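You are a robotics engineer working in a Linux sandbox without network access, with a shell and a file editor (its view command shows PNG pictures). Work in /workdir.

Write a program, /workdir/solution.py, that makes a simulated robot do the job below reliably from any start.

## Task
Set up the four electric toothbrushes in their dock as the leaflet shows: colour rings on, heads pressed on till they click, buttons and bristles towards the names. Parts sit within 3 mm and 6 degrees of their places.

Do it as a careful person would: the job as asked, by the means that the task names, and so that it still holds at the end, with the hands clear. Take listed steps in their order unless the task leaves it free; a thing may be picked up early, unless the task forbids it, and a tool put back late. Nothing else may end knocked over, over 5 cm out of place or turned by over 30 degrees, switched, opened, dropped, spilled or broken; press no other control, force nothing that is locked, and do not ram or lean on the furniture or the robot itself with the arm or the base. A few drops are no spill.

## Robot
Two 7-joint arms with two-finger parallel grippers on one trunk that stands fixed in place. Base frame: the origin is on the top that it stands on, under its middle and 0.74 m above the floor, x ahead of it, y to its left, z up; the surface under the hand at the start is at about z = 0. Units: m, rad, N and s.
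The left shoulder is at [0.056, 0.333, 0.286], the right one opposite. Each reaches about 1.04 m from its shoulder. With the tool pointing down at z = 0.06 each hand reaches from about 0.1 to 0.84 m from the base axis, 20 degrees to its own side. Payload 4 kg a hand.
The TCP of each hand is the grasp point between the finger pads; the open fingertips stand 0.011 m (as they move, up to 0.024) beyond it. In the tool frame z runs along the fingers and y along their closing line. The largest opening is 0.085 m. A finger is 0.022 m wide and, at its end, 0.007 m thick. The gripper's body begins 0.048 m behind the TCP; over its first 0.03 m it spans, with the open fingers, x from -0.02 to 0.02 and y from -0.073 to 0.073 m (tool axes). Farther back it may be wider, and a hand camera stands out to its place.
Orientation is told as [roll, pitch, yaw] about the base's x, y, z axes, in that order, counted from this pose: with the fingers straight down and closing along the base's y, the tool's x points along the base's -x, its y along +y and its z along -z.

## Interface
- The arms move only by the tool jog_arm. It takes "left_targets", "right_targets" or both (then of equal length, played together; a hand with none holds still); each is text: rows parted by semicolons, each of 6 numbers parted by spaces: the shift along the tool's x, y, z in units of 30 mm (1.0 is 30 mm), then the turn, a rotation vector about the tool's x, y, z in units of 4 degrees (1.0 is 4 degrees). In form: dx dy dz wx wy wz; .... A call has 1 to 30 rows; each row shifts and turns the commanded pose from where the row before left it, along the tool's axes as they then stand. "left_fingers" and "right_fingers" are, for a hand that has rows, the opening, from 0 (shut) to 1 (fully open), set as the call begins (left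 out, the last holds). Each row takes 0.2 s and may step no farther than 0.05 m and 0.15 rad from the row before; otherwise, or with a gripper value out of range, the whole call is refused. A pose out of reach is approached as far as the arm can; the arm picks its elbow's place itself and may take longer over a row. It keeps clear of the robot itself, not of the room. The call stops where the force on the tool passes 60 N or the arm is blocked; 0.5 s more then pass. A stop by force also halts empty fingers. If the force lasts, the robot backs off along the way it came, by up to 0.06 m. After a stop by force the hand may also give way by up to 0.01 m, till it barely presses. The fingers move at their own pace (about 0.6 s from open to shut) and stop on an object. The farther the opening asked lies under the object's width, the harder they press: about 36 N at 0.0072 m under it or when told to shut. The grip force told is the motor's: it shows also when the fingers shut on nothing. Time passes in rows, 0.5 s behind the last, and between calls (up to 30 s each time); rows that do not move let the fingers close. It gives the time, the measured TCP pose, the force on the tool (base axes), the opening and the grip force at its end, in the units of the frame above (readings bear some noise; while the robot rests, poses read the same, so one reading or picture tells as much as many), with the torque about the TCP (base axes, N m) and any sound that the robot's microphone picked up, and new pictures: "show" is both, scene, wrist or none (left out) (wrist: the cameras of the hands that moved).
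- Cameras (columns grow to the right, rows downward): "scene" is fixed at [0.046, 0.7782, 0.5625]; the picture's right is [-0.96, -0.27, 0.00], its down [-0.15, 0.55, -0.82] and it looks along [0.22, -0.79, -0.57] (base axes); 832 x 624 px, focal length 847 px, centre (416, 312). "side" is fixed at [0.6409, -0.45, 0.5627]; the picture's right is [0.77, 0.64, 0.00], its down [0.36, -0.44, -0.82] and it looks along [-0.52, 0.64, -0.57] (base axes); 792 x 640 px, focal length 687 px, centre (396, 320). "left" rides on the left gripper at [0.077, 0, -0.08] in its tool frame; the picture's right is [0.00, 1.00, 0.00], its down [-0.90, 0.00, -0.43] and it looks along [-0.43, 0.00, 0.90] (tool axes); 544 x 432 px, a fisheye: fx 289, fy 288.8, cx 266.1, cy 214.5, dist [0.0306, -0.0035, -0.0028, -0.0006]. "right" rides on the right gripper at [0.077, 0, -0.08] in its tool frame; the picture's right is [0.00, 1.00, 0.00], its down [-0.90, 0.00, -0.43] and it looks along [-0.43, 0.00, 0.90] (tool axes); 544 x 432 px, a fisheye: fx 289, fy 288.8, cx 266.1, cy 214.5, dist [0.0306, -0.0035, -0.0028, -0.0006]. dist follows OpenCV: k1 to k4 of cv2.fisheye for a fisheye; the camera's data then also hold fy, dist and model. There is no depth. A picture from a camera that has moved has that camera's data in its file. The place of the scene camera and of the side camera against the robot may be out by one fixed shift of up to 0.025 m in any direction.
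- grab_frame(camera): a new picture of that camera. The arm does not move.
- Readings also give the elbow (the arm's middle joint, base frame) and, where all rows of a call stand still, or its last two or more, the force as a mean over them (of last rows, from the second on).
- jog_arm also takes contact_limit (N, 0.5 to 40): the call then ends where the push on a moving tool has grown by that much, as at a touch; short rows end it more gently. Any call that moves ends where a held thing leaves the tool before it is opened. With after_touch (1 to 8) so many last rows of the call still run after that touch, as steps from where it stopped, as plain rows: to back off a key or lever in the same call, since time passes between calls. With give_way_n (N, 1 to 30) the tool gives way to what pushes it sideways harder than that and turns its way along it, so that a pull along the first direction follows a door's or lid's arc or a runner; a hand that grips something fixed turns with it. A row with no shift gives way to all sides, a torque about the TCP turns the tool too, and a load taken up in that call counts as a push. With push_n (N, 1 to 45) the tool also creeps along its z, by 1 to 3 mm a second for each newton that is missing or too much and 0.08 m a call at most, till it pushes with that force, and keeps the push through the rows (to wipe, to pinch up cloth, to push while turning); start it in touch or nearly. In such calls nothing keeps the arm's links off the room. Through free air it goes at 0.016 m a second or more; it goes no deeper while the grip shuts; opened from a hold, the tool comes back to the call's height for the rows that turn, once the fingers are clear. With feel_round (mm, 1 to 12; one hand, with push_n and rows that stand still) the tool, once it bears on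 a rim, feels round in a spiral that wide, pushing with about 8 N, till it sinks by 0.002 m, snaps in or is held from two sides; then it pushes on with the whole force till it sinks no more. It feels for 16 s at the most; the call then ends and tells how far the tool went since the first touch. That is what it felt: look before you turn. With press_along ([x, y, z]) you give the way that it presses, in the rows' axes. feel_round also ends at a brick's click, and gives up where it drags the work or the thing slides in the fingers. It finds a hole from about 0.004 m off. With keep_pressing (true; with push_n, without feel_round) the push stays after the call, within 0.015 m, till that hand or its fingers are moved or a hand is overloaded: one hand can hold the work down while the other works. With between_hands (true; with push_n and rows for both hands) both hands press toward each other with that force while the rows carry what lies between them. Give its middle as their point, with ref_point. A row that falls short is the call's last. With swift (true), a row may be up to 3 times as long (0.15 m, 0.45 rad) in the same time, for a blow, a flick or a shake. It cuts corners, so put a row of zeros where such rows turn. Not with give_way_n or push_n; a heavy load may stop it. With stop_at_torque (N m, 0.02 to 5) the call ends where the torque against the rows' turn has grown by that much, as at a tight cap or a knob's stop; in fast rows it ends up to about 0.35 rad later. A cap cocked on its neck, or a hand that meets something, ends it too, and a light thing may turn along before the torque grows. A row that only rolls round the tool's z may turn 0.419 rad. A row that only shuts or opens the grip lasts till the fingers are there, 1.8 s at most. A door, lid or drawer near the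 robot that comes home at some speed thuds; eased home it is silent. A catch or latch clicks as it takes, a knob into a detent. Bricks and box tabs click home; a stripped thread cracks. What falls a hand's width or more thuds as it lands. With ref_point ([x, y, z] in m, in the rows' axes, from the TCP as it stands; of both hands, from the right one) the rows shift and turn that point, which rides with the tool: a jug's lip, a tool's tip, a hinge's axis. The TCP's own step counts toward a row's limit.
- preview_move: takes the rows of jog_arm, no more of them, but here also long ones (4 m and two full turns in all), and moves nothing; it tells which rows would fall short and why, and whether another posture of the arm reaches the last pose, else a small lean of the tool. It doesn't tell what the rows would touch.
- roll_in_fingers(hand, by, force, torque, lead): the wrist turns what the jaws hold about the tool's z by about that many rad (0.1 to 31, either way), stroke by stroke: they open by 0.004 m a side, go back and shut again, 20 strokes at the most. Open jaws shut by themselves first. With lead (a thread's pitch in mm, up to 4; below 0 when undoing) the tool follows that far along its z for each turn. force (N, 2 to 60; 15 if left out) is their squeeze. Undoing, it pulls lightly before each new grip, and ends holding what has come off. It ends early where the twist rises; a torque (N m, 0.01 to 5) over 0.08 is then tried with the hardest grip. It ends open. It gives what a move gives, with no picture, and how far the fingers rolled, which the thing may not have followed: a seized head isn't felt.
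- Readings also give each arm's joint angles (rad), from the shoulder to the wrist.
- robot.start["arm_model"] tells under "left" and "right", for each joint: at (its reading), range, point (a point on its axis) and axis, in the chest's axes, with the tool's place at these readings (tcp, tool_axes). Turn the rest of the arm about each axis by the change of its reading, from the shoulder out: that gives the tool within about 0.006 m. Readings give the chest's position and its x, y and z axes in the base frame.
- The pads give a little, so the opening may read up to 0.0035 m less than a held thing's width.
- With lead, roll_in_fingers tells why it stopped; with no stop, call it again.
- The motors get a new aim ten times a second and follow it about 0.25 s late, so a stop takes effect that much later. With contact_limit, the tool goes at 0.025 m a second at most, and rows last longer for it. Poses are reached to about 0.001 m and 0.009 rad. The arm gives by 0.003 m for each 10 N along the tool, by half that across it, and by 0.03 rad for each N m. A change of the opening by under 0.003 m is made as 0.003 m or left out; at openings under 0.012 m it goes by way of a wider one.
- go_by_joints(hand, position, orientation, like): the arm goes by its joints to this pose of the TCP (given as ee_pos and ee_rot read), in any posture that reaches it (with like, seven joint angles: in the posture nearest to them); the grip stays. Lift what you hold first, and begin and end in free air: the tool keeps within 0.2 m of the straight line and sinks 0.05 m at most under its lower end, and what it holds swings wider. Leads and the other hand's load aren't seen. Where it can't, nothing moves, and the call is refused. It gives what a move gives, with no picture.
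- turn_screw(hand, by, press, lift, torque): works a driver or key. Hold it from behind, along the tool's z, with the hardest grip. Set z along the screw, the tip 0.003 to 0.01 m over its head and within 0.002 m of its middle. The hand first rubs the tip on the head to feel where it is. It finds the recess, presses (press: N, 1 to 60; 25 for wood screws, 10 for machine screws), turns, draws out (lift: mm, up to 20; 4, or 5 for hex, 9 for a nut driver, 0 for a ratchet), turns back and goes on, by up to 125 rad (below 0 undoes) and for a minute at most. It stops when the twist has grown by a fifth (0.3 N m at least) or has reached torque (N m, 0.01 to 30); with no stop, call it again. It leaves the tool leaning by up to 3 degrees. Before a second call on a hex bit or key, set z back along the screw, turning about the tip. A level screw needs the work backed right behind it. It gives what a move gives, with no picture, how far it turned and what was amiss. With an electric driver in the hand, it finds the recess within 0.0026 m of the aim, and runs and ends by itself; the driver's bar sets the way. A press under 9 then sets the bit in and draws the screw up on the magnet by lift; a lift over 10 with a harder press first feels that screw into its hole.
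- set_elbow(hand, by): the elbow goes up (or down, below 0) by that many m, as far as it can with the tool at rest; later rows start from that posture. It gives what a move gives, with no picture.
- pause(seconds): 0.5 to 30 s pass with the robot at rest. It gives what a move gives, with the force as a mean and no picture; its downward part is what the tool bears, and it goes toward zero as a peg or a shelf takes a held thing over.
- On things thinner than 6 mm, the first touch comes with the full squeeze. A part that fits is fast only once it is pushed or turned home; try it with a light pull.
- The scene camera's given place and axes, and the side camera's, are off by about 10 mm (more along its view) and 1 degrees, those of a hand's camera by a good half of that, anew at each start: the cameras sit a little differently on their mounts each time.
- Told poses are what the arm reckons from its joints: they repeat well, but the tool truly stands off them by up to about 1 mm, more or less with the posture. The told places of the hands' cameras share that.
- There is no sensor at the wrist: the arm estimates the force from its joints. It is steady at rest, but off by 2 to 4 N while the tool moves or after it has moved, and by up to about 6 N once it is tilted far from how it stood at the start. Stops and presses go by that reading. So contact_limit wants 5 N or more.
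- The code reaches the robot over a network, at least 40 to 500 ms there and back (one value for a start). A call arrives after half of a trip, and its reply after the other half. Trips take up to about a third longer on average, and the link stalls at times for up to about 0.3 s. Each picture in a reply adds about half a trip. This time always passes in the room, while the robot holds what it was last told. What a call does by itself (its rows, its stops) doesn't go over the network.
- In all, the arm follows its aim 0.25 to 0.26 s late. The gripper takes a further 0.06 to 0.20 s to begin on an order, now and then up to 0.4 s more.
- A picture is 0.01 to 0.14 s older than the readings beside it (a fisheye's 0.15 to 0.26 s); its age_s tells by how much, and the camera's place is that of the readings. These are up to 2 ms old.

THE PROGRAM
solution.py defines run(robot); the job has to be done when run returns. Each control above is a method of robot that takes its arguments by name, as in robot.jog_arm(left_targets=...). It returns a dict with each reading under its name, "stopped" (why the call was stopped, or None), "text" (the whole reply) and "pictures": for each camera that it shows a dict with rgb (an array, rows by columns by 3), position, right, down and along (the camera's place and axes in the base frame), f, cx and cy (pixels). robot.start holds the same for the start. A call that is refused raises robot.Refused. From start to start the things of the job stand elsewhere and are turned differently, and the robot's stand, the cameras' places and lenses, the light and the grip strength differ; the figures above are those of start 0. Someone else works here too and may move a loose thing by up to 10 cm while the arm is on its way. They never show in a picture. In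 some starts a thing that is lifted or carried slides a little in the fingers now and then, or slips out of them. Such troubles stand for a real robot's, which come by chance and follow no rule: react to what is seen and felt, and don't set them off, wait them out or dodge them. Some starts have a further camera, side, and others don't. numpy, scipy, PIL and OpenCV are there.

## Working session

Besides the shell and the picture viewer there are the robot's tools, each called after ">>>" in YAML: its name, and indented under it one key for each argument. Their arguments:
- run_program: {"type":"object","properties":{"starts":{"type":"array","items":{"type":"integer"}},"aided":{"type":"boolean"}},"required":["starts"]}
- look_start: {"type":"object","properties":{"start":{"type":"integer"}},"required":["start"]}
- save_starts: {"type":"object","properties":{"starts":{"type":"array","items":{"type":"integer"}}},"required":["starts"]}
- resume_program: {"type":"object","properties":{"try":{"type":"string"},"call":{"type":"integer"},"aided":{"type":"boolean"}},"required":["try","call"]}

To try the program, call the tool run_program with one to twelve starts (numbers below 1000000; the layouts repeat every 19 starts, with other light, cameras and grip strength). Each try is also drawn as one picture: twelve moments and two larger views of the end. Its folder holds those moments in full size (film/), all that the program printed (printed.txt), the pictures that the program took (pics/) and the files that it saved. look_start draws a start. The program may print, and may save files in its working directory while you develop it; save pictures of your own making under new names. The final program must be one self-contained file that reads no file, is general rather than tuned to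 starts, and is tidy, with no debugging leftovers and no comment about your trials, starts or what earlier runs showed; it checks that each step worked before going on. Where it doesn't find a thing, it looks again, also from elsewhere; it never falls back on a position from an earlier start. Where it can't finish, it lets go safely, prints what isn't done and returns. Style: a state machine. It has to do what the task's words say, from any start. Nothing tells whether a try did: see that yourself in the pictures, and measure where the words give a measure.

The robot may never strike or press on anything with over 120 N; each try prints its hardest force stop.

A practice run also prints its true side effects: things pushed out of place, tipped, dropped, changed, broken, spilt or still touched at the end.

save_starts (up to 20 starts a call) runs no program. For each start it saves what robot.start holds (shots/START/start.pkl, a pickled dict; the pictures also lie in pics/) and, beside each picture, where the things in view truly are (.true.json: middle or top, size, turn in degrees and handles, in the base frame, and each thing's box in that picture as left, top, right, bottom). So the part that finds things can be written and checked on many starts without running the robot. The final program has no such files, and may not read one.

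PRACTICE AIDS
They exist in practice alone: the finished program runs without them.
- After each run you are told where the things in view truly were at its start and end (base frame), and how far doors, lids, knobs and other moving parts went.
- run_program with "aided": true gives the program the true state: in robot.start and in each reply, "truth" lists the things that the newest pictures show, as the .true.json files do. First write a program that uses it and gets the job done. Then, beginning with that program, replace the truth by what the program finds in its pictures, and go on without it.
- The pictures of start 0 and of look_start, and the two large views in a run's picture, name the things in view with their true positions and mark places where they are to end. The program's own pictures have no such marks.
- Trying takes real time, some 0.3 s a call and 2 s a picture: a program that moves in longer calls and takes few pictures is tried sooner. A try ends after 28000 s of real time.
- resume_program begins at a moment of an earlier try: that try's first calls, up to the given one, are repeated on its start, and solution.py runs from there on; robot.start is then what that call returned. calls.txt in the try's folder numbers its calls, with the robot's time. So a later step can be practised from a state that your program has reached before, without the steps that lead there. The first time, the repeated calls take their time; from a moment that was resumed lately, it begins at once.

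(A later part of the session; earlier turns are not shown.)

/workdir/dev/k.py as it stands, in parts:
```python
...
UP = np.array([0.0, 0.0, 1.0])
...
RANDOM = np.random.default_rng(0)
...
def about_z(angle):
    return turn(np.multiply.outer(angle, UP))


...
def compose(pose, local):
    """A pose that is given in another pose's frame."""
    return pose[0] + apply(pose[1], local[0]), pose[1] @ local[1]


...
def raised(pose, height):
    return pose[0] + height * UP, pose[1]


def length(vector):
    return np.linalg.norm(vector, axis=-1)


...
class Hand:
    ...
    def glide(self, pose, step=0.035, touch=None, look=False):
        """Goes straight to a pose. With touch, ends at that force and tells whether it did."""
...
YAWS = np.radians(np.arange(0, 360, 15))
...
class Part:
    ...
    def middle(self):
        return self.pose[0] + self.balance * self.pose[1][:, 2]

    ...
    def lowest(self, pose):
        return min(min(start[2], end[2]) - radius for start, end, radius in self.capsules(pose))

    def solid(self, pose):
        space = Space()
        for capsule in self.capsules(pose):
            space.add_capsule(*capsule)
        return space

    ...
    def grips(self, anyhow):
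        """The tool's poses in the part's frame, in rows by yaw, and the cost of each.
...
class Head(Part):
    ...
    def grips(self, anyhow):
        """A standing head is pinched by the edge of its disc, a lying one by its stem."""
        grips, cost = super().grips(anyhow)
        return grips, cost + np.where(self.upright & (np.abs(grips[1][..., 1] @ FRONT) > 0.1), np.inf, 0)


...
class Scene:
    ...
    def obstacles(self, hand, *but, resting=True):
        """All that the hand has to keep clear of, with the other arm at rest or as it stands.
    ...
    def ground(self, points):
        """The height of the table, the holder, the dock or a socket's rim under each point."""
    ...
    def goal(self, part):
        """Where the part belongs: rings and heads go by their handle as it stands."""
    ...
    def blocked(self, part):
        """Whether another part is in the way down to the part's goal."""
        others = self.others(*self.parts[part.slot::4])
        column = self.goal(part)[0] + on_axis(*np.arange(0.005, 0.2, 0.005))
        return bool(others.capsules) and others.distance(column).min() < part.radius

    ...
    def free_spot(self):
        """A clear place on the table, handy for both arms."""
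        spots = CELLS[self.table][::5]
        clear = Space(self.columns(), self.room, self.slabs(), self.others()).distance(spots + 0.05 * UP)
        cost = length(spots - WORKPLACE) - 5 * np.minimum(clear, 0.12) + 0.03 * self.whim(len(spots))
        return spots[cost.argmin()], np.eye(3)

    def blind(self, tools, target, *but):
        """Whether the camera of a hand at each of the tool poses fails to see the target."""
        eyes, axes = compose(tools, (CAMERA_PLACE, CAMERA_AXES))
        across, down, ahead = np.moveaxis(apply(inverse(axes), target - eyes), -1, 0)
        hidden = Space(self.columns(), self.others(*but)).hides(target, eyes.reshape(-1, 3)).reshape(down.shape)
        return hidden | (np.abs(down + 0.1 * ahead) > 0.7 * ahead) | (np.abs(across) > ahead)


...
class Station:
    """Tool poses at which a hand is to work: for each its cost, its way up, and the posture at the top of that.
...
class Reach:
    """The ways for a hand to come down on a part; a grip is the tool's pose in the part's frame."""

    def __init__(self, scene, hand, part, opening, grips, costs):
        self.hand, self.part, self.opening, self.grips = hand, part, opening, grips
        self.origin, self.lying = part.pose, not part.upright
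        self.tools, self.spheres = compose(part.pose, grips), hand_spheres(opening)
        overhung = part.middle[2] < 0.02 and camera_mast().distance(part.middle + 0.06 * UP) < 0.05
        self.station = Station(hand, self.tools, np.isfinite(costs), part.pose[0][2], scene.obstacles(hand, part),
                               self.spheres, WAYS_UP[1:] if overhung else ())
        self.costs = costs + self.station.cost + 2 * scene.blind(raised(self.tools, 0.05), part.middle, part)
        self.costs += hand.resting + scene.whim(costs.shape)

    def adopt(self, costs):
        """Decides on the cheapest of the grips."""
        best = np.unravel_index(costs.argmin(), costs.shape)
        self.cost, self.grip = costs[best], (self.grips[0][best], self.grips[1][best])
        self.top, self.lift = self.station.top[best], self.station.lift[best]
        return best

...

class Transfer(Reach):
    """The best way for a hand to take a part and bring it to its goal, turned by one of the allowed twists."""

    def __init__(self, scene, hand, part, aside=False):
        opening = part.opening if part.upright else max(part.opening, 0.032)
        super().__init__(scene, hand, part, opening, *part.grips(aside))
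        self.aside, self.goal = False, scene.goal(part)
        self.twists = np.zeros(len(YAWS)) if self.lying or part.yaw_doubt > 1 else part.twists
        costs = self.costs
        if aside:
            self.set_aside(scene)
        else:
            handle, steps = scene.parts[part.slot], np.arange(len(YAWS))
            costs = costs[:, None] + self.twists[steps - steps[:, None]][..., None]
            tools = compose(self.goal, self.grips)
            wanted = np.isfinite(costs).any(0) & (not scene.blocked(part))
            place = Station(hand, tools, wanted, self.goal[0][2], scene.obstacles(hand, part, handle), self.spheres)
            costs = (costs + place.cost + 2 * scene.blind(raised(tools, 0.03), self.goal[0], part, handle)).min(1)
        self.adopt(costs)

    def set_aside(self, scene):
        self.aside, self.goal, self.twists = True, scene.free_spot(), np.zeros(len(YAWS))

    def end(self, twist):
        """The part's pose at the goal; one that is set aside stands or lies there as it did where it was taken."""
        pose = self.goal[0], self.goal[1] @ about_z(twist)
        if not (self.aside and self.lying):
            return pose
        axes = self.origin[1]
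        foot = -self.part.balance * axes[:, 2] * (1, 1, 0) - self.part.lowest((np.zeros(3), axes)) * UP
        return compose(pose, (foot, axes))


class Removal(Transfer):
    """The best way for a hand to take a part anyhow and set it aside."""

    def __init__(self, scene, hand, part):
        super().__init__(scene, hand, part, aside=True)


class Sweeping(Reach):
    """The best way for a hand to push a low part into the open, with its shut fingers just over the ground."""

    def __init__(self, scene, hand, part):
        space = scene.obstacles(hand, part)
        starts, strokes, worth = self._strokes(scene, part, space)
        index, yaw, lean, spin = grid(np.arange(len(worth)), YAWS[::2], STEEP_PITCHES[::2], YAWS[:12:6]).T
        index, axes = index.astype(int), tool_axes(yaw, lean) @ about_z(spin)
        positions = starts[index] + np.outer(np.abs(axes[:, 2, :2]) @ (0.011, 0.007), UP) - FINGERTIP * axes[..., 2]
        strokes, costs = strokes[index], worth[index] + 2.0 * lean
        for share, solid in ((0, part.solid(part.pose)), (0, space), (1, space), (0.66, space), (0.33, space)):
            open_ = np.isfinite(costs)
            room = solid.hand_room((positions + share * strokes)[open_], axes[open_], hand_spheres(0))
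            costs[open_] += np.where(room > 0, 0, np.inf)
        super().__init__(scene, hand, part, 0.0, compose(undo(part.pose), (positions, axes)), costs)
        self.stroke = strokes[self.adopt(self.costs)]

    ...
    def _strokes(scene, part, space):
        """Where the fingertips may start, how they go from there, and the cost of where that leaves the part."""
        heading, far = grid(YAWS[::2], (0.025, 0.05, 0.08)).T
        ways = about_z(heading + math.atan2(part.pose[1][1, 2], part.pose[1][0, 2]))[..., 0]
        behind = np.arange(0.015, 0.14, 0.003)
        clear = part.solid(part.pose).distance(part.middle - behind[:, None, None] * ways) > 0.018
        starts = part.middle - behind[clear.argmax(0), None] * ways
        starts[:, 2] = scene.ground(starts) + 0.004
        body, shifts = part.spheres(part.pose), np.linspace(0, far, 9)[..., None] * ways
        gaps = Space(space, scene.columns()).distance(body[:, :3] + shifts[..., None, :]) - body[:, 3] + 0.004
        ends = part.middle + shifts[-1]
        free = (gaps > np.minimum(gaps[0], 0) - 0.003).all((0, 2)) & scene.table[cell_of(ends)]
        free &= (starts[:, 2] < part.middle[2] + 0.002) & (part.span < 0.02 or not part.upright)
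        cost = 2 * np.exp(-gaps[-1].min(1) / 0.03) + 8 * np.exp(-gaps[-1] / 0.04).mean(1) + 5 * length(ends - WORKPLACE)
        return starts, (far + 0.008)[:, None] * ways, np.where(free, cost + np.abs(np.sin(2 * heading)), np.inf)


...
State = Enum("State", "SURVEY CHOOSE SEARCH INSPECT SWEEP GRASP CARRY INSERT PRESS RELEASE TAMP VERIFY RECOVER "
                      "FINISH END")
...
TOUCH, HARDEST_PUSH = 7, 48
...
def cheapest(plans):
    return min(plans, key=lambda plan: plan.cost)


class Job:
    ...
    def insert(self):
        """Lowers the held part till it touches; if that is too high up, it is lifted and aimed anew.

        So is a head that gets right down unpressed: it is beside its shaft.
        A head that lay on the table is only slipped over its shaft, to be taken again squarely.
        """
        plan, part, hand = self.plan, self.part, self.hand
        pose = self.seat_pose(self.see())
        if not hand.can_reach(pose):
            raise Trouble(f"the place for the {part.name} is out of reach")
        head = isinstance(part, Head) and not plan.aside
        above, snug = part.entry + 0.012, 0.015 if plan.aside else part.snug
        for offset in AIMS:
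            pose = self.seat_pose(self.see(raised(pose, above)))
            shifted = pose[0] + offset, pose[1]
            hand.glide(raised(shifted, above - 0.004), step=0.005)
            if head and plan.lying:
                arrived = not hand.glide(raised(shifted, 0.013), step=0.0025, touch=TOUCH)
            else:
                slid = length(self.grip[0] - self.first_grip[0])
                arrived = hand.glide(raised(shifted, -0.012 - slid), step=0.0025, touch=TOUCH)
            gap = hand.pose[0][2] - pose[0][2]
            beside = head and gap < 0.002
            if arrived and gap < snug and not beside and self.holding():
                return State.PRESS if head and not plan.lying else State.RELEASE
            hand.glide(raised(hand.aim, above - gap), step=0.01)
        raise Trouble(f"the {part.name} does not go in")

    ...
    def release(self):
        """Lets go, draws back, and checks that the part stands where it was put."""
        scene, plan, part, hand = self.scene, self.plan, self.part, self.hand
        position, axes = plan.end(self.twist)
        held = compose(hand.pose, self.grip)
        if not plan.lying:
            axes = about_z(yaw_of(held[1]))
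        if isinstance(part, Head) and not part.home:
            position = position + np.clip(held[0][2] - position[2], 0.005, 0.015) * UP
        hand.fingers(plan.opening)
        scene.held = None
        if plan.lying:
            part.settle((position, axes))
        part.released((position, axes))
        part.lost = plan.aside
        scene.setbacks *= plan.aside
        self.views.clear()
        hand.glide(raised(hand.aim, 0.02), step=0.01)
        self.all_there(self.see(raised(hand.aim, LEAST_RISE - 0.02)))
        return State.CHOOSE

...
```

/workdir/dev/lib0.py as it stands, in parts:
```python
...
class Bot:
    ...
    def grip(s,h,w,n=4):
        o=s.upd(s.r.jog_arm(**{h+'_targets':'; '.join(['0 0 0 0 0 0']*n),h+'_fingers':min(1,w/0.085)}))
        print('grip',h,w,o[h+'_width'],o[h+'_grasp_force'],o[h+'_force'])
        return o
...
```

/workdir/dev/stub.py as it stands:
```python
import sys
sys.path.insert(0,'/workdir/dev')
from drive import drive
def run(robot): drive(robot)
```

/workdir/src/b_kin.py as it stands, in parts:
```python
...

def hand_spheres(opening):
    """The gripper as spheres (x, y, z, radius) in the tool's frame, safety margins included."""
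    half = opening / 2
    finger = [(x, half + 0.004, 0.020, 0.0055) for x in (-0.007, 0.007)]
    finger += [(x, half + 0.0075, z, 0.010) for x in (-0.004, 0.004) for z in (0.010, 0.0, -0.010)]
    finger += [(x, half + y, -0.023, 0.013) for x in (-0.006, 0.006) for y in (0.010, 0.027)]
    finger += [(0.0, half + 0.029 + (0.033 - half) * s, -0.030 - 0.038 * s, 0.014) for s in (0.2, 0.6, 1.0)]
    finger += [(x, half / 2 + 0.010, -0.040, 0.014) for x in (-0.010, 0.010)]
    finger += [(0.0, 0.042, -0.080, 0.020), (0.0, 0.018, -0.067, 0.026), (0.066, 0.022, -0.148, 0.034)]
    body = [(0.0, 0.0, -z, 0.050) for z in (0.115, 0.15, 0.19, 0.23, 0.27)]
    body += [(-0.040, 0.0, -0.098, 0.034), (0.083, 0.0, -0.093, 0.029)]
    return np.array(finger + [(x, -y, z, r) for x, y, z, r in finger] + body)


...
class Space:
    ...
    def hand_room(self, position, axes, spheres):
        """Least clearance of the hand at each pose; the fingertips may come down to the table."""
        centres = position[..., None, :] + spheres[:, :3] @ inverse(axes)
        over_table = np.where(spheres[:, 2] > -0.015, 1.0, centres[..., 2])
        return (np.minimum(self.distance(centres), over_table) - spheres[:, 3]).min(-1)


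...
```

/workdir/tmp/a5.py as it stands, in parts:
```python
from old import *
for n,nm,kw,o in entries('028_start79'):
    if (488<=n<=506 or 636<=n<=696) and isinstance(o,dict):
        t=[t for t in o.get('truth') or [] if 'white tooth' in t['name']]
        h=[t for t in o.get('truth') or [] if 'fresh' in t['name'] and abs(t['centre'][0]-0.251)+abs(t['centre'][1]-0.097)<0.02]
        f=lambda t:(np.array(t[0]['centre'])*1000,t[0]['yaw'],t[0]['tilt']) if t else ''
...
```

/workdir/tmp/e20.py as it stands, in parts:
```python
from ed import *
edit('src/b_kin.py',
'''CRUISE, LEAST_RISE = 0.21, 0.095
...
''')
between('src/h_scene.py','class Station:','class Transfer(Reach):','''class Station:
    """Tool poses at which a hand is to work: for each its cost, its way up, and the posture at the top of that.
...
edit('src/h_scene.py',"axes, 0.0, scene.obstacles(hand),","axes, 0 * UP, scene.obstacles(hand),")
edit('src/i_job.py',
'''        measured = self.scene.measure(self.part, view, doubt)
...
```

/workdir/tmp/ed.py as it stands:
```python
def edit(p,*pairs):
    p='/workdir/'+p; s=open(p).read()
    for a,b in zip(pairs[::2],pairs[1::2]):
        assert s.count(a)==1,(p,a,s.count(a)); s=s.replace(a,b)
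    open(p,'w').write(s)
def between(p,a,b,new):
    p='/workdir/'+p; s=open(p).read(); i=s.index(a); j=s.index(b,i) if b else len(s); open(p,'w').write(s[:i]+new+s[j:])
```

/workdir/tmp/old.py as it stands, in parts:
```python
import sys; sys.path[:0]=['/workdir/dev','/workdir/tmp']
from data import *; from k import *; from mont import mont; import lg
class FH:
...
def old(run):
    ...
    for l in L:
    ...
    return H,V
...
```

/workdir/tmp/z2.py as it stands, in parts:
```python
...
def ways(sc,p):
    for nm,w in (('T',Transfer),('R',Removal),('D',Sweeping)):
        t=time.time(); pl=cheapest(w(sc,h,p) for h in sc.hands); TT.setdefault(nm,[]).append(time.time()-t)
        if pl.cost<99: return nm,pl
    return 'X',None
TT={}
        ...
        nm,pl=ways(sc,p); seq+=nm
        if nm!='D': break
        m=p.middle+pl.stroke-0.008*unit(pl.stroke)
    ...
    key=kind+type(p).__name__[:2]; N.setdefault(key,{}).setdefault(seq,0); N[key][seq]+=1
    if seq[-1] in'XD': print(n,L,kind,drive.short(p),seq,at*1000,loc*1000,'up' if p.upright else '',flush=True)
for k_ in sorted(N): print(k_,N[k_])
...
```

```bash
cd /workdir/tmp && export OPENBLAS_NUM_THREADS=1 && sed -i "s/ and isinstance(o,dict):/ and isinstance(o,dict) and 'right_ee_pos' in o:/; s/488<=n<=506 or 636<=n<=696/500<=n<=505 or 640<=n<=654/" a5.py && python3 a5.py | cut -c1-190
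```

```text
500 jog [272.4  88.1 223.8] [ -1.  55. -19.] 12.7 [-1.  3. -2.] [251.  97. 105.] -92.0 0 [251.  98. 238.] 165.0 0 
501 jog [272.6  86.3 219.7] [  0.  55. -19.] 12.7 [-0.  2. -1.] [251.  97. 105.] -92.0 0 [252.  96. 235.] 165.0 0 
502 jog [272.8  86.6 204.8] [ -0.  55. -19.] 12.4 [-0.  3.  4.] [251.  96. 105.] -92.0 1 [252.  96. 220.] 165.0 0 
503 jog [272.9  86.7 204.6] [ -0.  55. -19.] 32.4 [-0.  2. -1.] [251.  97. 105.] -92.0 0 [252.  99. 220.] 165.0 0 
504 jog [272.8  86.4 223.6] [ -0.  55. -19.] 32.4 [-1.  2. -0.] [251.  97. 105.] -92.0 0 [252.  99. 220.] 165.0 0 
505 jog [272.9  86.1 297.8] [ -0.  55. -19.] 32.4 [-1.  2. -2.] [251.  97. 105.] -92.0 0 [252.  99. 220.] 165.0 0 
640 jog [251.7  96.2 302. ] [   0.   -0. -106.] 26.0 [0. 0. 1.] [251.  97. 105.] -92.0 0 [252.  99. 220.] 165.0 1 
641 jog [251.2  96.3 301.8] [  -0.    0. -108.] 26.0 [-1. -0.  1.] [251.  97. 105.] -92.0 0 [252.  99. 220.] 165.0 1 
642 jog [251.6  95.9 265.4] [  -0.    0. -108.] 26.0 [ 2. -1.  1.] [251.  97. 105.] -92.0 0 [252.  99. 220.] 165.0 1 
643 jog [251.5  96.  265.8] [  -0.    0. -108.] 26.0 [ 1. -1.  1.] [251.  97. 105.] -92.0 0 [252.  99. 220.] 165.0 1 
644 jog [250.7  94.8 265.6] [  -0.    0. -105.] 26.0 [ 1. -0. -0.] [251.  97. 105.] -92.0 0 [252.  99. 220.] 165.0 1 
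645 jog [250.7  94.9 265.8] [  -0.    0. -105.] 13.2 [ 0. -0. -0.] [251.  97. 105.] -92.0 0 [251.  99. 220.] 165.0 1 
646 jog [250.8  94.9 291.4] [  -0.    0. -105.] 13.2 [ 2. -0. -1.] [252.  97. 130.] -92.0 0 [252.  99. 245.] 165.0 1 
647 jog [251.6  94.6 360.5] [  -0.    0. -105.] 13.2 [-0.  0. -2.] [252.  96. 199.] -92.0 0 [252.  99. 314.] 165.0 1 
648 go_ [251.2  96.1 348.7] [-1.  0. -1.] 13.2 [-1. -1. -1.] [252.  97. 105.] -8.0 0 [247.  97. 303.] -90.0 1 
649 jog [251.1  96.1 348.6] [-1.  0. -1.] 13.2 [-1. -1. -1.] [252.  97. 105.] -8.0 0 [247.  97. 302.] -90.0 1 
651 jog [252.2  96.8 286.1] [-1.  0. -3.] 13.2 [1. 0. 2.] [252.  97. 105.] -8.0 0 [248.  97. 240.] -93.0 1 
652 jog [252.7  96.3 282.5] [-1.  0. -2.] 13.2 [1. 0. 1.] [252.  97. 105.] -8.0 0 [248.  97. 236.] -92.0 1 
653 jog [253.4  96.2 259.5] [-1.  0. -2.] 13.2 [1. 0. 0.] [252.  97. 105.] -8.0 0 [249.  97. 213.] -92.0 1 
654 jog [253.2  96.2 259.4] [-1.  0. -2.] 13.2 [ 0. -0.  5.] [252.  97. 105.] -8.0 0 [249.  97. 213.] -92.0 1 
```

```bash
cd /workdir/tmp && export OPENBLAS_NUM_THREADS=1 && cat > e21.py <<'E'
from ed import *
between('src/h_scene.py','class Transfer(Reach):','class Removal(Transfer):','''class Transfer(Reach):
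    """The best way for a hand to take a part and bring it to its goal, turned by one of the allowed twists.

    A lying head is only stood up on the table, from where it can be taken squarely.
    """

    def __init__(self, scene, hand, part, anyhow=False):
        opening = part.opening if part.upright else max(part.opening, 0.032)
        super().__init__(scene, hand, part, opening, *part.grips(anyhow))
        self.aside, self.flat = self.lying and isinstance(part, Head), False
        self.goal = scene.free_spot() if self.aside else scene.goal(part)
        self.twists = np.zeros(len(YAWS)) if self.lying or part.yaw_doubt > 1 else part.twists
        self.roll = self.lying * math.atan2(part.pose[1][2, 1], part.pose[1][2, 0])
        costs = self.costs
        if anyhow:
            self.set_aside(scene)
        else:
            handle, steps = scene.parts[part.slot], np.arange(len(YAWS))
            costs = costs[:, None] + self.twists[steps - steps[:, None]][..., None]
            tools = compose(self.end(0.0), self.grips)
            wanted = np.isfinite(costs).any(0) & (self.aside or not scene.blocked(part))
            place = Station(hand, tools, wanted, self.goal[0][2], scene.obstacles(hand, part, handle), self.spheres)
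            costs = (costs + place.cost + 2 * scene.blind(raised(tools, 0.03), self.goal[0], part, handle)).min(1)
        self.adopt(costs)

    def set_aside(self, scene):
        """Makes the goal a free spot, where the part is to stand or lie as it did where it was taken."""
        self.aside, self.flat = True, self.lying
        self.goal, self.twists = scene.free_spot(), RANDOM.uniform(size=len(YAWS))

    def end(self, twist):
        """The part's pose at the goal."""
        pose = self.goal[0], self.goal[1] @ about_z(twist - self.roll)
        if not self.flat:
            return pose
        axes = self.origin[1]
        foot = -self.part.balance * axes[:, 2] * (1, 1, 0) - self.part.lowest((np.zeros(3), axes)) * UP
        return compose(pose, (foot, axes))


''')
edit('src/h_scene.py',"super().__init__(scene, hand, part, aside=True)","super().__init__(scene, hand, part, anyhow=True)",
'''        free &= (starts[:, 2] < part.middle[2] + 0.002) & (part.span < 0.02 or not part.upright)
''','''        free &= gaps[-1].min(1) > np.minimum(gaps[0].min(1), 0.03) - 0.002
        free &= (starts[:, 2] < part.middle[2] + 0.002) & (part.span < 0.02 or not part.upright)
''')
edit('src/i_job.py',
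'''        So is a head that gets right down unpressed: it is beside its shaft.
        A head that lay on the table is only slipped over its shaft, to be taken again squarely.
''','''        So is a head that gets right down unpressed: it is beside its shaft.
''',
'''            if head and plan.lying:
                arrived = not hand.glide(raised(shifted, 0.013), step=0.0025, touch=TOUCH)
            else:
                slid = length(self.grip[0] - self.first_grip[0])
                arrived = hand.glide(raised(shifted, -0.012 - slid), step=0.0025, touch=TOUCH)
''','''            slid = length(self.grip[0] - self.first_grip[0])
            arrived = hand.glide(raised(shifted, -0.012 - slid), step=0.0025, touch=TOUCH)
''',
"State.PRESS if head and not plan.lying else State.RELEASE","State.PRESS if head else State.RELEASE",
"if isinstance(part, Head) and not part.home:","if isinstance(part, Head) and not (part.home or plan.aside):")
E
python3 e21.py && cd .. && cat src/*.py > dev/k.py && cd tmp && (timeout 550 python3 z2.py 1 110 > o1.txt & timeout 550 python3 z2.py 2 110 > o2.txt; wait); cat o1.txt o2.txt
```

```text
4 4 dock Ri1 X [183.5 -28.7  28.4] [-68.2   8.4  28.4] 
6 15 lift Ri2 X [ 226.1 -267.4   20.4] [289.2 118.8  20.4] 
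25 5 dock He1 X [115.  282.5  18.8] [ -53.8 -107.4    7.5] 
27 4 dock He0 X [152.6 -78.1  22.6] [-77.5  76.    8.1] 
29 1 dock Ri2 X [115.3 153.9  24. ] [ 63.2 -15.   20. ] up
33 10 lift Ha1 X [170.9 285.9  21.6] [-125.7   12.5   33.3] 
55 3 dock Ri2 DX [277.2  60.4  28.4] [ 2.1 34.7 28.4] 
60 10 dock Ri3 X [267.9 -25.8   4. ] [136.8  55.1   0. ] up
64 16 lift He1 X [272.4 -71.4  19.4] [95.  52.4 18. ] 
72 7 dock Ha2 X [295.8 263.2  33.5] [-13.8  40.1  33.5] 
99 11 dock Ri3 X [95.1 25.8  4. ] [98.6 71.9  0. ] up
100 8 dock Ri1 DX [ 230.3 -234.5   28.4] [-72.  -14.2  28.4] 
108 12 dock Ri0 X [ 428.6 -186.7   24. ] [-67.  -16.1  20. ] up
dockHa {'T': 9, 'R': 3, 'X': 1}
dockHe {'DT': 1, 'X': 2, 'DDR': 1, 'T': 1, 'R': 4}
dockRi {'X': 5, 'T': 6, 'DX': 2}
liftHa {'T': 14, 'R': 13, 'X': 1, 'DDR': 1}
liftHe {'R': 6, 'T': 12, 'DT': 1, 'X': 1, 'DR': 2}
liftRi {'T': 15, 'DT': 3, 'X': 1, 'DDT': 1, 'R': 2, 'DR': 2}
{'T': np.float64(0.3), 'R': np.float64(0.2), 'D': np.float64(0.6)}
6 5 dock He0 X [146.9 264.1  28.5] [-27.2  -5.6  42.7] 
23 4 dock Ri2 X [146.1  86.7  24. ] [56.2  5.8 20. ] up
45 0 dock Ha1 X [370.3 272.   34.6] [-134.1  -83.6   24.1] 
54 7 dock He1 X [332.6 207.2  27.8] [119.1 -27.2  27. ] 
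65 2 dock Ri3 X [ 469.4 -366.7    4. ] [141.5  27.4   0. ] up
66 2 dock Ha1 X [ 405.9 -237.4   13.5] [73.4 63.7 13.5] 
70 13 lift He0 X [ 52.9 -21.1   7.8] [-16.2 158.4   7. ] 
71 17 dock Ha1 X [ 287.1 -287.    45.7] [-109.   -35.9   33.7] 
74 13 lift Ri1 X [127.4 -91.5   8.4] [-122.9   99.3    8.4] 
84 10 dock He1 DDDD [270.1 107.6   7.8] [42.  61.2  7. ] 
88 7 dock Ri0 X [175.5 257.6   4. ] [-64.3  58.7   0. ] up
98 7 dock He1 X [244.3 241.8  35.4] [38.2 25.4 42.1] 
dockHa {'T': 6, 'R': 4, 'X': 3}
dockHe {'X': 3, 'R': 6, 'DDDD': 1}
dockRi {'X': 3, 'DDDR': 1, 'T': 5, 'DT': 1}
liftHa {'R': 15, 'T': 25}
liftHe {'DR': 2, 'T': 5, 'R': 3, 'X': 1}
liftRi {'T': 24, 'DT': 1, 'X': 1}
{'T': np.float64(0.3), 'R': np.float64(0.2), 'D': np.float64(0.6)}
```

```bash
cd /workdir/tmp && export OPENBLAS_NUM_THREADS=1 && python3 - <<'E'
s=open('z2.py').read()
s=s.replace("    return 'X',None","""    import k; hs=k.hand_spheres
    k.hand_spheres=lambda o:hs(o)-(0,0,0,0.003)
    try:
        for nm,w in (('t',Transfer),('r',Removal),('d',Sweeping)):
            pl=cheapest(w(sc,h,p) for h in sc.hands)
            if pl.cost<99: return nm,pl
    finally: k.hand_spheres=hs
    return 'X',None""").replace("if nm!='D'","if nm not in 'Dd'").replace("if seq[-1] in'XD'","if seq[-1] in'XDd' or seq.upper()!=seq")
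open('z2b.py','w').write(s)
E
(timeout 550 python3 z2b.py 1 110 > o1.txt & timeout 550 python3 z2b.py 2 110 > o2.txt; wait); cat o1.txt o2.txt | grep -v "{"
```

```text
4 4 dock Ri1 X [183.5 -28.7  28.4] [-68.2   8.4  28.4] 
6 15 lift Ri2 dR [ 226.1 -267.4   20.4] [289.2 118.8  20.4] 
25 5 dock He1 X [115.  282.5  18.8] [ -53.8 -107.4    7.5] 
27 4 dock He0 dT [152.6 -78.1  22.6] [-77.5  76.    8.1] 
29 1 dock Ri2 X [115.3 153.9  24. ] [ 63.2 -15.   20. ] up
33 10 lift Ha1 dR [170.9 285.9  21.6] [-125.7   12.5   33.3] 
55 3 dock Ri2 DdDd [277.2  60.4  28.4] [ 2.1 34.7 28.4] 
60 10 dock Ri3 dT [267.9 -25.8   4. ] [136.8  55.1   0. ] up
64 16 lift He1 X [272.4 -71.4  19.4] [95.  52.4 18. ] 
72 7 dock Ha2 X [295.8 263.2  33.5] [-13.8  40.1  33.5] 
99 11 dock Ri3 X [95.1 25.8  4. ] [98.6 71.9  0. ] up
100 8 dock Ri1 DddD [ 230.3 -234.5   28.4] [-72.  -14.2  28.4] 
108 12 dock Ri0 dX [ 428.6 -186.7   24. ] [-67.  -16.1  20. ] up
6 5 dock He0 dX [146.9 264.1  28.5] [-27.2  -5.6  42.7] 
23 4 dock Ri2 dX [146.1  86.7  24. ] [56.2  5.8 20. ] up
45 0 dock Ha1 X [370.3 272.   34.6] [-134.1  -83.6   24.1] 
54 7 dock He1 X [332.6 207.2  27.8] [119.1 -27.2  27. ] 
65 2 dock Ri3 dT [ 469.4 -366.7    4. ] [141.5  27.4   0. ] up
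66 2 dock Ha1 t [ 405.9 -237.4   13.5] [73.4 63.7 13.5] 
70 13 lift He0 X [ 52.9 -21.1   7.8] [-16.2 158.4   7. ] 
71 17 dock Ha1 X [ 287.1 -287.    45.7] [-109.   -35.9   33.7] 
74 13 lift Ri1 t [127.4 -91.5   8.4] [-122.9   99.3    8.4] 
84 10 dock He1 DDDD [270.1 107.6   7.8] [42.  61.2  7. ] 
88 7 dock Ri0 X [175.5 257.6   4. ] [-64.3  58.7   0. ] up
98 7 dock He1 X [244.3 241.8  35.4] [38.2 25.4 42.1] 
```

```bash
cd /workdir/tmp && export OPENBLAS_NUM_THREADS=1 && cat > e22.py <<'E'
from ed import *
edit('src/h_scene.py',
'''    """The ways for a hand to come down on a part; a grip is the tool's pose in the part's frame."""

''','''    """The ways for a hand to come down on a part; a grip is the tool's pose in the part's frame."""

    leeway = 0.0

''',
"compose(part.pose, grips), hand_spheres(opening)","compose(part.pose, grips), hand_spheres(opening, self.leeway)",
'''    """The best way for a hand to push a low part into the open, with its shut fingers just over the ground."""

''','''    """The best way for a hand to push a low part into the open, with its shut fingers just over the ground.

    The hand goes by touch, so it may pass closer to things.
    """

    leeway = 0.0025

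''',
'''            room = solid.hand_room((positions + share * strokes)[open_], axes[open_], hand_spheres(0))
''','''            room = solid.hand_room((positions + share * strokes)[open_], axes[open_], hand_spheres(0, self.leeway))
''')
edit('src/b_kin.py','''def hand_spheres(opening):
    """The gripper as spheres (x, y, z, radius) in the tool's frame, safety margins included."""
''','''def hand_spheres(opening, leeway=0.0):
    """The gripper as spheres (x, y, z, radius) in the tool's frame, with safety margins less the leeway."""
''',"for x, y, z, r in finger] + body)","for x, y, z, r in finger] + body) - (0, 0, 0, leeway)")
E
python3 e22.py && cd .. && cat src/*.py > dev/k.py && cat > dev/cfg.py <<'E'
SEED=0; RESUME=0
def drops(rng):
    return [(int(8+rng.integers(4)),'CARRY'),(int(8+rng.integers(4)),'INSERT')]
def sabotage(rng):
    return [(int(4*k+rng.integers(4)),str(rng.choice(['CARRY','CARRY','CARRY','INSERT']))) for k in range(3)]
E
cmp dev/stub.py solution.py; cp -r src src_bak6
```

```text
(no output)
```

>>> run_program:
  starts: [100,96]
  aided: true

```text
start 100: the program ran to its end; ended at 1882 s after 636 calls; force stops 0; side effects: none; picture: runs/029_start100/film.png
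truly, at the start (base frame, m): toothbrush dock middle [0.191, 0.235, 0.017], turned -84.0 degrees; black toothbrush handle middle [0.051, 0.504, 0.085], turned -44.0 degrees; red brush ring middle [0.07, 0.039, 0.004], turned 69.0 degrees; white toothbrush handle middle [0.319, 0.317, 0.085], turned -118.0 degrees; purple brush ring middle [0.074, 0.181, 0.004], turned 77.0 degrees; pink toothbrush handle middle [0.132, 0.459, 0.085], turned -74.0 degrees; yellow brush ring middle [0.094, -0.134, 0.004], turned 113.0 degrees; green toothbrush handle middle [0.229, 0.492, 0.085], turned -120.0 degrees; blue brush ring middle [-0.043, 0.21, 0.004], turned -86.0 degrees; fresh brush head middle [0.22, 0.051, 0.05], turned -111.0 degrees; fresh brush head middle [0.206, 0.014, 0.05], turned -111.0 degrees; fresh brush head middle [0.192, -0.023, 0.05], turned -111.0 degrees; fresh brush head middle [0.178, -0.061, 0.05], turned -111.0 degrees; leaflet middle [0.47, 0.36, 0.133], turned -94.0 degrees; brush head holder middle [0.201, -0.005, 0.014], turned -111.0 degrees; tenth socket switch middle [0.709, -0.185, 0.287], turned to 7.0 degrees (shut -7.0, open 7.0)
truly, at the end (base frame, m): toothbrush dock middle [0.191, 0.235, 0.017], turned -84.0 degrees; black toothbrush handle middle [0.19, 0.326, 0.105], turned -83.0 degrees; red brush ring middle [0.19, 0.326, 0.164], turned -32.0 degrees; white toothbrush handle middle [0.196, 0.266, 0.105], turned -82.0 degrees; purple brush ring middle [0.195, 0.266, 0.164], turned 84.0 degrees; pink toothbrush handle middle [0.203, 0.207, 0.105], turned -83.0 degrees; yellow brush ring middle [0.203, 0.207, 0.164], turned -16.0 degrees; green toothbrush handle middle [0.208, 0.147, 0.105], turned -85.0 degrees; blue brush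 ring middle [0.209, 0.146, 0.164], turned -110.0 degrees; fresh brush head middle [0.188, 0.326, 0.208], turned -82.0 degrees; fresh brush head middle [0.194, 0.266, 0.206], turned -83.0 degrees; fresh brush head middle [0.206, 0.146, 0.207], turned -85.0 degrees; fresh brush head middle [0.201, 0.207, 0.208], turned -85.0 degrees
truly, parts that move: tenth socket switch turns from -7 (shut) to 7 (open) degrees: 7 at the start, 7 to 7 on the way, 7 at the end; hobby room window sash turns from 0 (shut) to 80 (open) degrees: 0 at the start, 0 to 0 on the way, 0 at the end; ninth socket switch turns from -7 (shut) to 7 (open) degrees: -7 at the start, -7 to -7 on the way, -7 at the end
#295 Trouble in INSERT: the head of the white brush has left the fingers
#428 Trouble in INSERT: the head of the pink brush has left the fingers
#563 Trouble in GRASP: the head of the pink brush is not as it was
All four toothbrushes are set up.
2430s cpu 550 calls 636

start 96: the program ran to its end; ended at 1065 s after 380 calls; force stops 0; side effects: none; picture: runs/029_start96/film.png
truly, at the start (base frame, m): toothbrush dock middle [0.18, 0.149, 0.017], turned -171.0 degrees; black toothbrush handle middle [0.122, 0.25, 0.085], turned -93.0 degrees; red brush ring middle [0.352, -0.232, 0.004], turned 35.0 degrees; white toothbrush handle middle [0.279, 0.266, 0.085], turned -104.0 degrees; purple brush ring middle [0.163, -0.034, 0.004], turned 107.0 degrees; pink toothbrush handle middle [0.206, 0.303, 0.085], turned -52.0 degrees; yellow brush ring middle [0.151, -0.298, 0.004], turned 59.0 degrees; green toothbrush handle middle [0.188, 0.407, 0.085], turned -72.0 degrees; blue brush ring middle [0.171, 0.004, 0.004], turned -53.0 degrees; fresh brush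 head middle [0.226, -0.08, 0.05], turned -84.0 degrees; fresh brush head middle [0.231, -0.12, 0.05], turned -84.0 degrees; fresh brush head middle [0.235, -0.16, 0.05], turned -84.0 degrees; fresh brush head middle [0.239, -0.2, 0.05], turned -84.0 degrees; leaflet middle [0.534, 0.027, 0.133], turned -72.0 degrees; snake plant middle [0.645, -0.44, 0.25], turned -90.0 degrees; ninth socket switch middle [0.809, -0.305, 0.287], turned to -7.0 degrees (shut -7.0, open 7.0)
truly, at the end (base frame, m): toothbrush dock middle [0.18, 0.149, 0.017], turned -171.0 degrees; black toothbrush handle middle [0.27, 0.154, 0.105], turned -167.0 degrees; red brush ring middle [0.352, -0.232, 0.004], turned 35.0 degrees; white toothbrush handle middle [0.21, 0.146, 0.105], turned -177.0 degrees; purple brush ring middle [0.163, -0.034, 0.004], turned 107.0 degrees; pink toothbrush handle middle [0.331, 0.005, 0.011], turned -143.0 degrees; yellow brush ring middle [0.151, -0.298, 0.004], turned 59.0 degrees; green toothbrush handle middle [0.091, 0.128, 0.105], turned -169.0 degrees; blue brush ring middle [0.171, 0.004, 0.004], turned -53.0 degrees; fresh brush head middle [0.226, -0.08, 0.05], turned -84.0 degrees; fresh brush head middle [0.231, -0.12, 0.05], turned -84.0 degrees; fresh brush head middle [0.235, -0.16, 0.05], turned -84.0 degrees; fresh brush head middle [0.239, -0.2, 0.05], turned -84.0 degrees
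truly, parts that move: ninth socket switch turns from -7 (shut) to 7 (open) degrees: -7 at the start, -7 to -7 on the way, -7 at the end; tenth socket switch turns from -7 (shut) to 7 (open) degrees: 7 at the start, 7 to 7 on the way, 7 at the end
#71 Trouble in GRASP: stopped in row 6 (right hand): the held thing left the tool; the commanded pose is now the measured one
#124 Trouble in CARRY: stopped (right hand): the held thing left the tool; the commanded pose is now the measured one
#195 Trouble in GRASP: the pink handle is not as it was
#201 Trouble in GRASP: the pink handle is not as it was
#212 Trouble in GRASP: the pink handle is not as it was
#219 Trouble in GRASP: the pink handle is not as it was
#230 Trouble in GRASP: the pink handle is not as it was
#237 Trouble in GRASP: the pink handle is not as it was
#272 Trouble in GRASP: the pink handle is not as it was
#279 Trouble in GRASP: the pink handle is not as it was
#290 Trouble in GRASP: the pink handle is not as it was
#297 Trouble in GRASP: the pink handle is not as it was
#308 Trouble in GRASP: the pink handle is not as it was
#314 Trouble in GRASP: the pink handle is not as it was
#351 Trouble in GRASP: the pink handle is not as it was
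#358 Trouble in GRASP: the pink handle is not as it was
#369 Trouble in GRASP: the pink handle is not as it was
#376 Trouble in GRASP: the pink handle is not as it was
Not done: black handle, white handle, pink handle, green handle, red ring, purple ring, yellow ring, blue ring, head of the black brush, head of the white brush, head of the pink brush, head of the green brush
1398s cpu 482 calls 380
```

```bash
cd /workdir/tmp && sed -n '/^#5[0-9]-/,/^#240-/p' ../runs/029_start96/log.txt | cut -c1-175 | grep -v "held\|RECOVER" | head -75
```

```text
#51-56 INSERT Ha0 gap 1.5 F [-0.4  0.3 -0.2] [15s cpu0.2]
#56-59 RELEASE Ha0 (-0,-0,-0,-4°) [6s cpu0.1]
#59-59 CHOOSE Ha1 right cost 0.9 pitch 15 rise 0.21 aside False [1s cpu1.3]
   #62 measure Ha1 True (-0,-1,0,-2°) d2.0
   #64 measure Ha1 True (0,-1,0,-2°) d2.0
   #67 measure Ha1 True (0,-1,1,-2°) d2.0
#73-73 CHOOSE Ha1  [0s cpu0.0]
#73-76 SEARCH Ha1 Ha0(-0,-0,-0,-4°) Ha1(-6,-4,-0,86°) Ha2(-1,-0,0,-0°) Ha3(-0,1,-0,-1°) Ri0(-0,-0,-0) Ri1(-0,-1,-0) Ri2(1,-2,0) Ri3(-0,0,-0) He0(1,-1,0,2°) He1(0,-1,0,1°) He2(
#76-76 CHOOSE Ha1  [0s cpu0.0]
#76-78 INSPECT Ha1 Ha0(-0,-0,-0,-4°)d6.4 Ha1(-6,-4,-0,86°)dinf Ha2(-1,-0,0,-0°)d1.5 Ha3(-0,1,-0,-1°)d1.3 [13s cpu1.0]
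#78-78 CHOOSE Ha1  [0s cpu0.0]
#78-83 INSPECT Ha1 Ha0(-0,-0,-0,-4°)d2.3 Ha1(-6,-4,-0,86°)dinf Ha2(-1,-0,0,-0°)d1.5 Ha3(-0,1,-0,-1°)d1.3 [12s cpu1.1]
#83-83 CHOOSE Ha1  [0s cpu0.0]
#83-85 INSPECT Ha1 Ha0(-0,-0,-0,-4°)d2.3 Ha1(-6,-4,-0,1°)d1.7 Ha2(-1,-0,0,0°)d1.1 Ha3(-0,1,-0,-1°)d1.1 [9s cpu1.1]
#85-85 CHOOSE Ha1 right cost 2.1 pitch 15 rise 0.21 aside False [2s cpu1.6]
   #91 measure Ha1 True (0,-1,-0,1°) d1.7
   #93 measure Ha1 True (0,-1,0,1°) d1.7
   #96 measure Ha1 True (0,-2,0,1°) d1.7
#85-100 GRASP Ha1  [29s cpu0.5]
#100-101 CARRY Ha1  [9s cpu0.1]
#101-106 INSERT Ha1 gap 0.7 F [ 0.9 -2.1 -0.7] [15s cpu0.3]
#106-109 RELEASE Ha1 (1,-1,-0,6°) [5s cpu0.1]
#109-109 CHOOSE Ha2 right cost 1.1 pitch 15 rise 0.21 aside False [1s cpu1.4]
   #112 measure Ha2 True (0,-1,0,0°) d1.1
   #114 measure Ha2 True (0,-1,-0,0°) d1.1
   #117 measure Ha2 True (-1,1,0,-1°) d1.1
#109-121 GRASP Ha2  [24s cpu0.5]
#126-126 CHOOSE Ha2  [0s cpu0.0]
#126-131 SEARCH Ha2 Ha0(0,0,-0,-3°) Ha1(1,-1,-0,6°) Ha2(1,0,2,-5°,tilt91/90) Ha3(-0,1,-0,-1°) Ri0(-0,-0,-0) Ri1(-0,-1,-0) Ri2(1,-2,0) Ri3(-0,0,-0) He0(1,-1,0,2°) He1(0,-1,0,1°
#131-131 CHOOSE Ha3 left cost 5.5 pitch 30 rise 0.21 aside False [2s cpu1.6]
   #137 measure Ha3 True (1,1,-0,-1°) d1.1
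   #139 measure Ha3 True (0,1,-0,-1°) d1.1
   #142 measure Ha3 True (1,1,1,-1°) d1.1
#131-146 GRASP Ha3  [37s cpu0.5]
#146-147 CARRY Ha3  [9s cpu0.1]
#147-152 INSERT Ha3 gap 1.2 F [-3.2  0.3  0.8] [13s cpu0.3]
#152-155 RELEASE Ha3 (1,-1,-1,-3°) [6s cpu0.1]
#155-155 CHOOSE Ha2 right cost 5.6 pitch 15L rise 0.10 aside True [0s cpu0.4]
   #161 measure Ha2 True (1,-0,1,-6°,tilt91/90) dinf
   #163 measure Ha2 True (1,-0,1,-6°,tilt91/90) dinf
   #166 measure Ha2 True (1,-1,1,-6°,tilt91/91) dinf
#155-170 GRASP Ha2  [29s cpu1.5]
#170-173 CARRY Ha2  [8s cpu0.5]
#173-178 INSERT Ha2 gap -0.6 F [ 1.8 -0.9  2.8] [14s cpu0.4]
#178-181 RELEASE Ha2 (1,-1,3,-6°,tilt91/91) [4s cpu0.1]
#181-181 CHOOSE Ha2  [0s cpu0.0]
#181-184 SEARCH Ha2 Ha0(0,-0,-1,-4°) Ha1(1,-1,-1,6°) Ha2(2,-1,2,-6°,tilt91/90) Ha3(1,-1,-1,-3°) Ri0(-0,-0,-0) Ri1(-0,-1,-0) Ri2(1,-2,0) Ri3(-0,0,-0) He0(1,-1,0,2°) He1(0,-1,0,
#184-184 CHOOSE Ha2 left cost 11.8 pitch 25L rise 0.20 aside False [0s cpu0.3]
   #190 measure Ha2 True (1,-1,0,-6°,tilt91/90) dinf
   #192 measure Ha2 True (1,-1,1,-6°,tilt91/91) dinf
   #195 measure Ha2 True (24,-39,2,174°,tilt91/89) dinf
#184-195 GRASP Ha2 TROUBLE the pink handle is not as it was
#197-197 CHOOSE Ha2 left cost 8.9 pitch 24L rise 0.20 aside False [1s cpu0.5]
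   #201 measure Ha2 True (1,-1,1,-6°,tilt91/91) dinf
#197-201 GRASP Ha2 TROUBLE the pink handle is not as it was
#203-203 CHOOSE Ha2 left cost 12.9 pitch 26L rise 0.20 aside False [0s cpu0.3]
   #207 measure Ha2 True (1,-1,1,-6°,tilt91/91) dinf
   #209 measure Ha2 True (1,-1,0,-6°,tilt91/90) dinf
   #212 measure Ha2 True (24,-39,2,174°,tilt91/89) dinf
#203-212 GRASP Ha2 TROUBLE the pink handle is not as it was
#214-214 CHOOSE Ha2 left cost 10.6 pitch 24L rise 0.20 aside False [1s cpu0.5]
   #219 measure Ha2 True (1,-1,1,-5°,tilt91/90) dinf
#214-219 GRASP Ha2 TROUBLE the pink handle is not as it was
#221-221 CHOOSE Ha2 left cost 14.1 pitch 25L rise 0.20 aside False [0s cpu0.3]
   #225 measure Ha2 True (1,-1,1,-6°,tilt91/91) dinf
   #227 measure Ha2 True (1,-1,0,-6°,tilt91/91) dinf
   #230 measure Ha2 True (24,-39,1,174°,tilt91/89) dinf
#221-230 GRASP Ha2 TROUBLE the pink handle is not as it was
#232-232 CHOOSE Ha2 left cost 8.9 pitch 24L rise 0.20 aside False [1s cpu0.5]
   #237 measure Ha2 True (1,-0,1,-6°,tilt91/91) dinf
#232-237 GRASP Ha2 TROUBLE the pink handle is not as it was
#239-263 SURVEY Ha2 Ha0(-0,-0,-1,-4°) Ha1(-0,0,-0,6°) Ha2(1,-0,1,-5°,tilt91/91) Ha3(-0,-0,-0,-2°) Ri0(-0,0,-0) Ri1(0,-1,-0) Ri2(0,-2,0) Ri3(-0,-1,0) He0(0,-1,1,1°) He1(0,-1,0,
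#263-263 CHOOSE Ha2 left cost 11.4 pitch 26L rise 0.20 aside False [0s cpu0.4]
   #267 measure Ha2 True (0,-0,2,-5°,tilt91/90) dinf
   #269 measure Ha2 True (0,-0,1,-6°,tilt91/91) dinf
```

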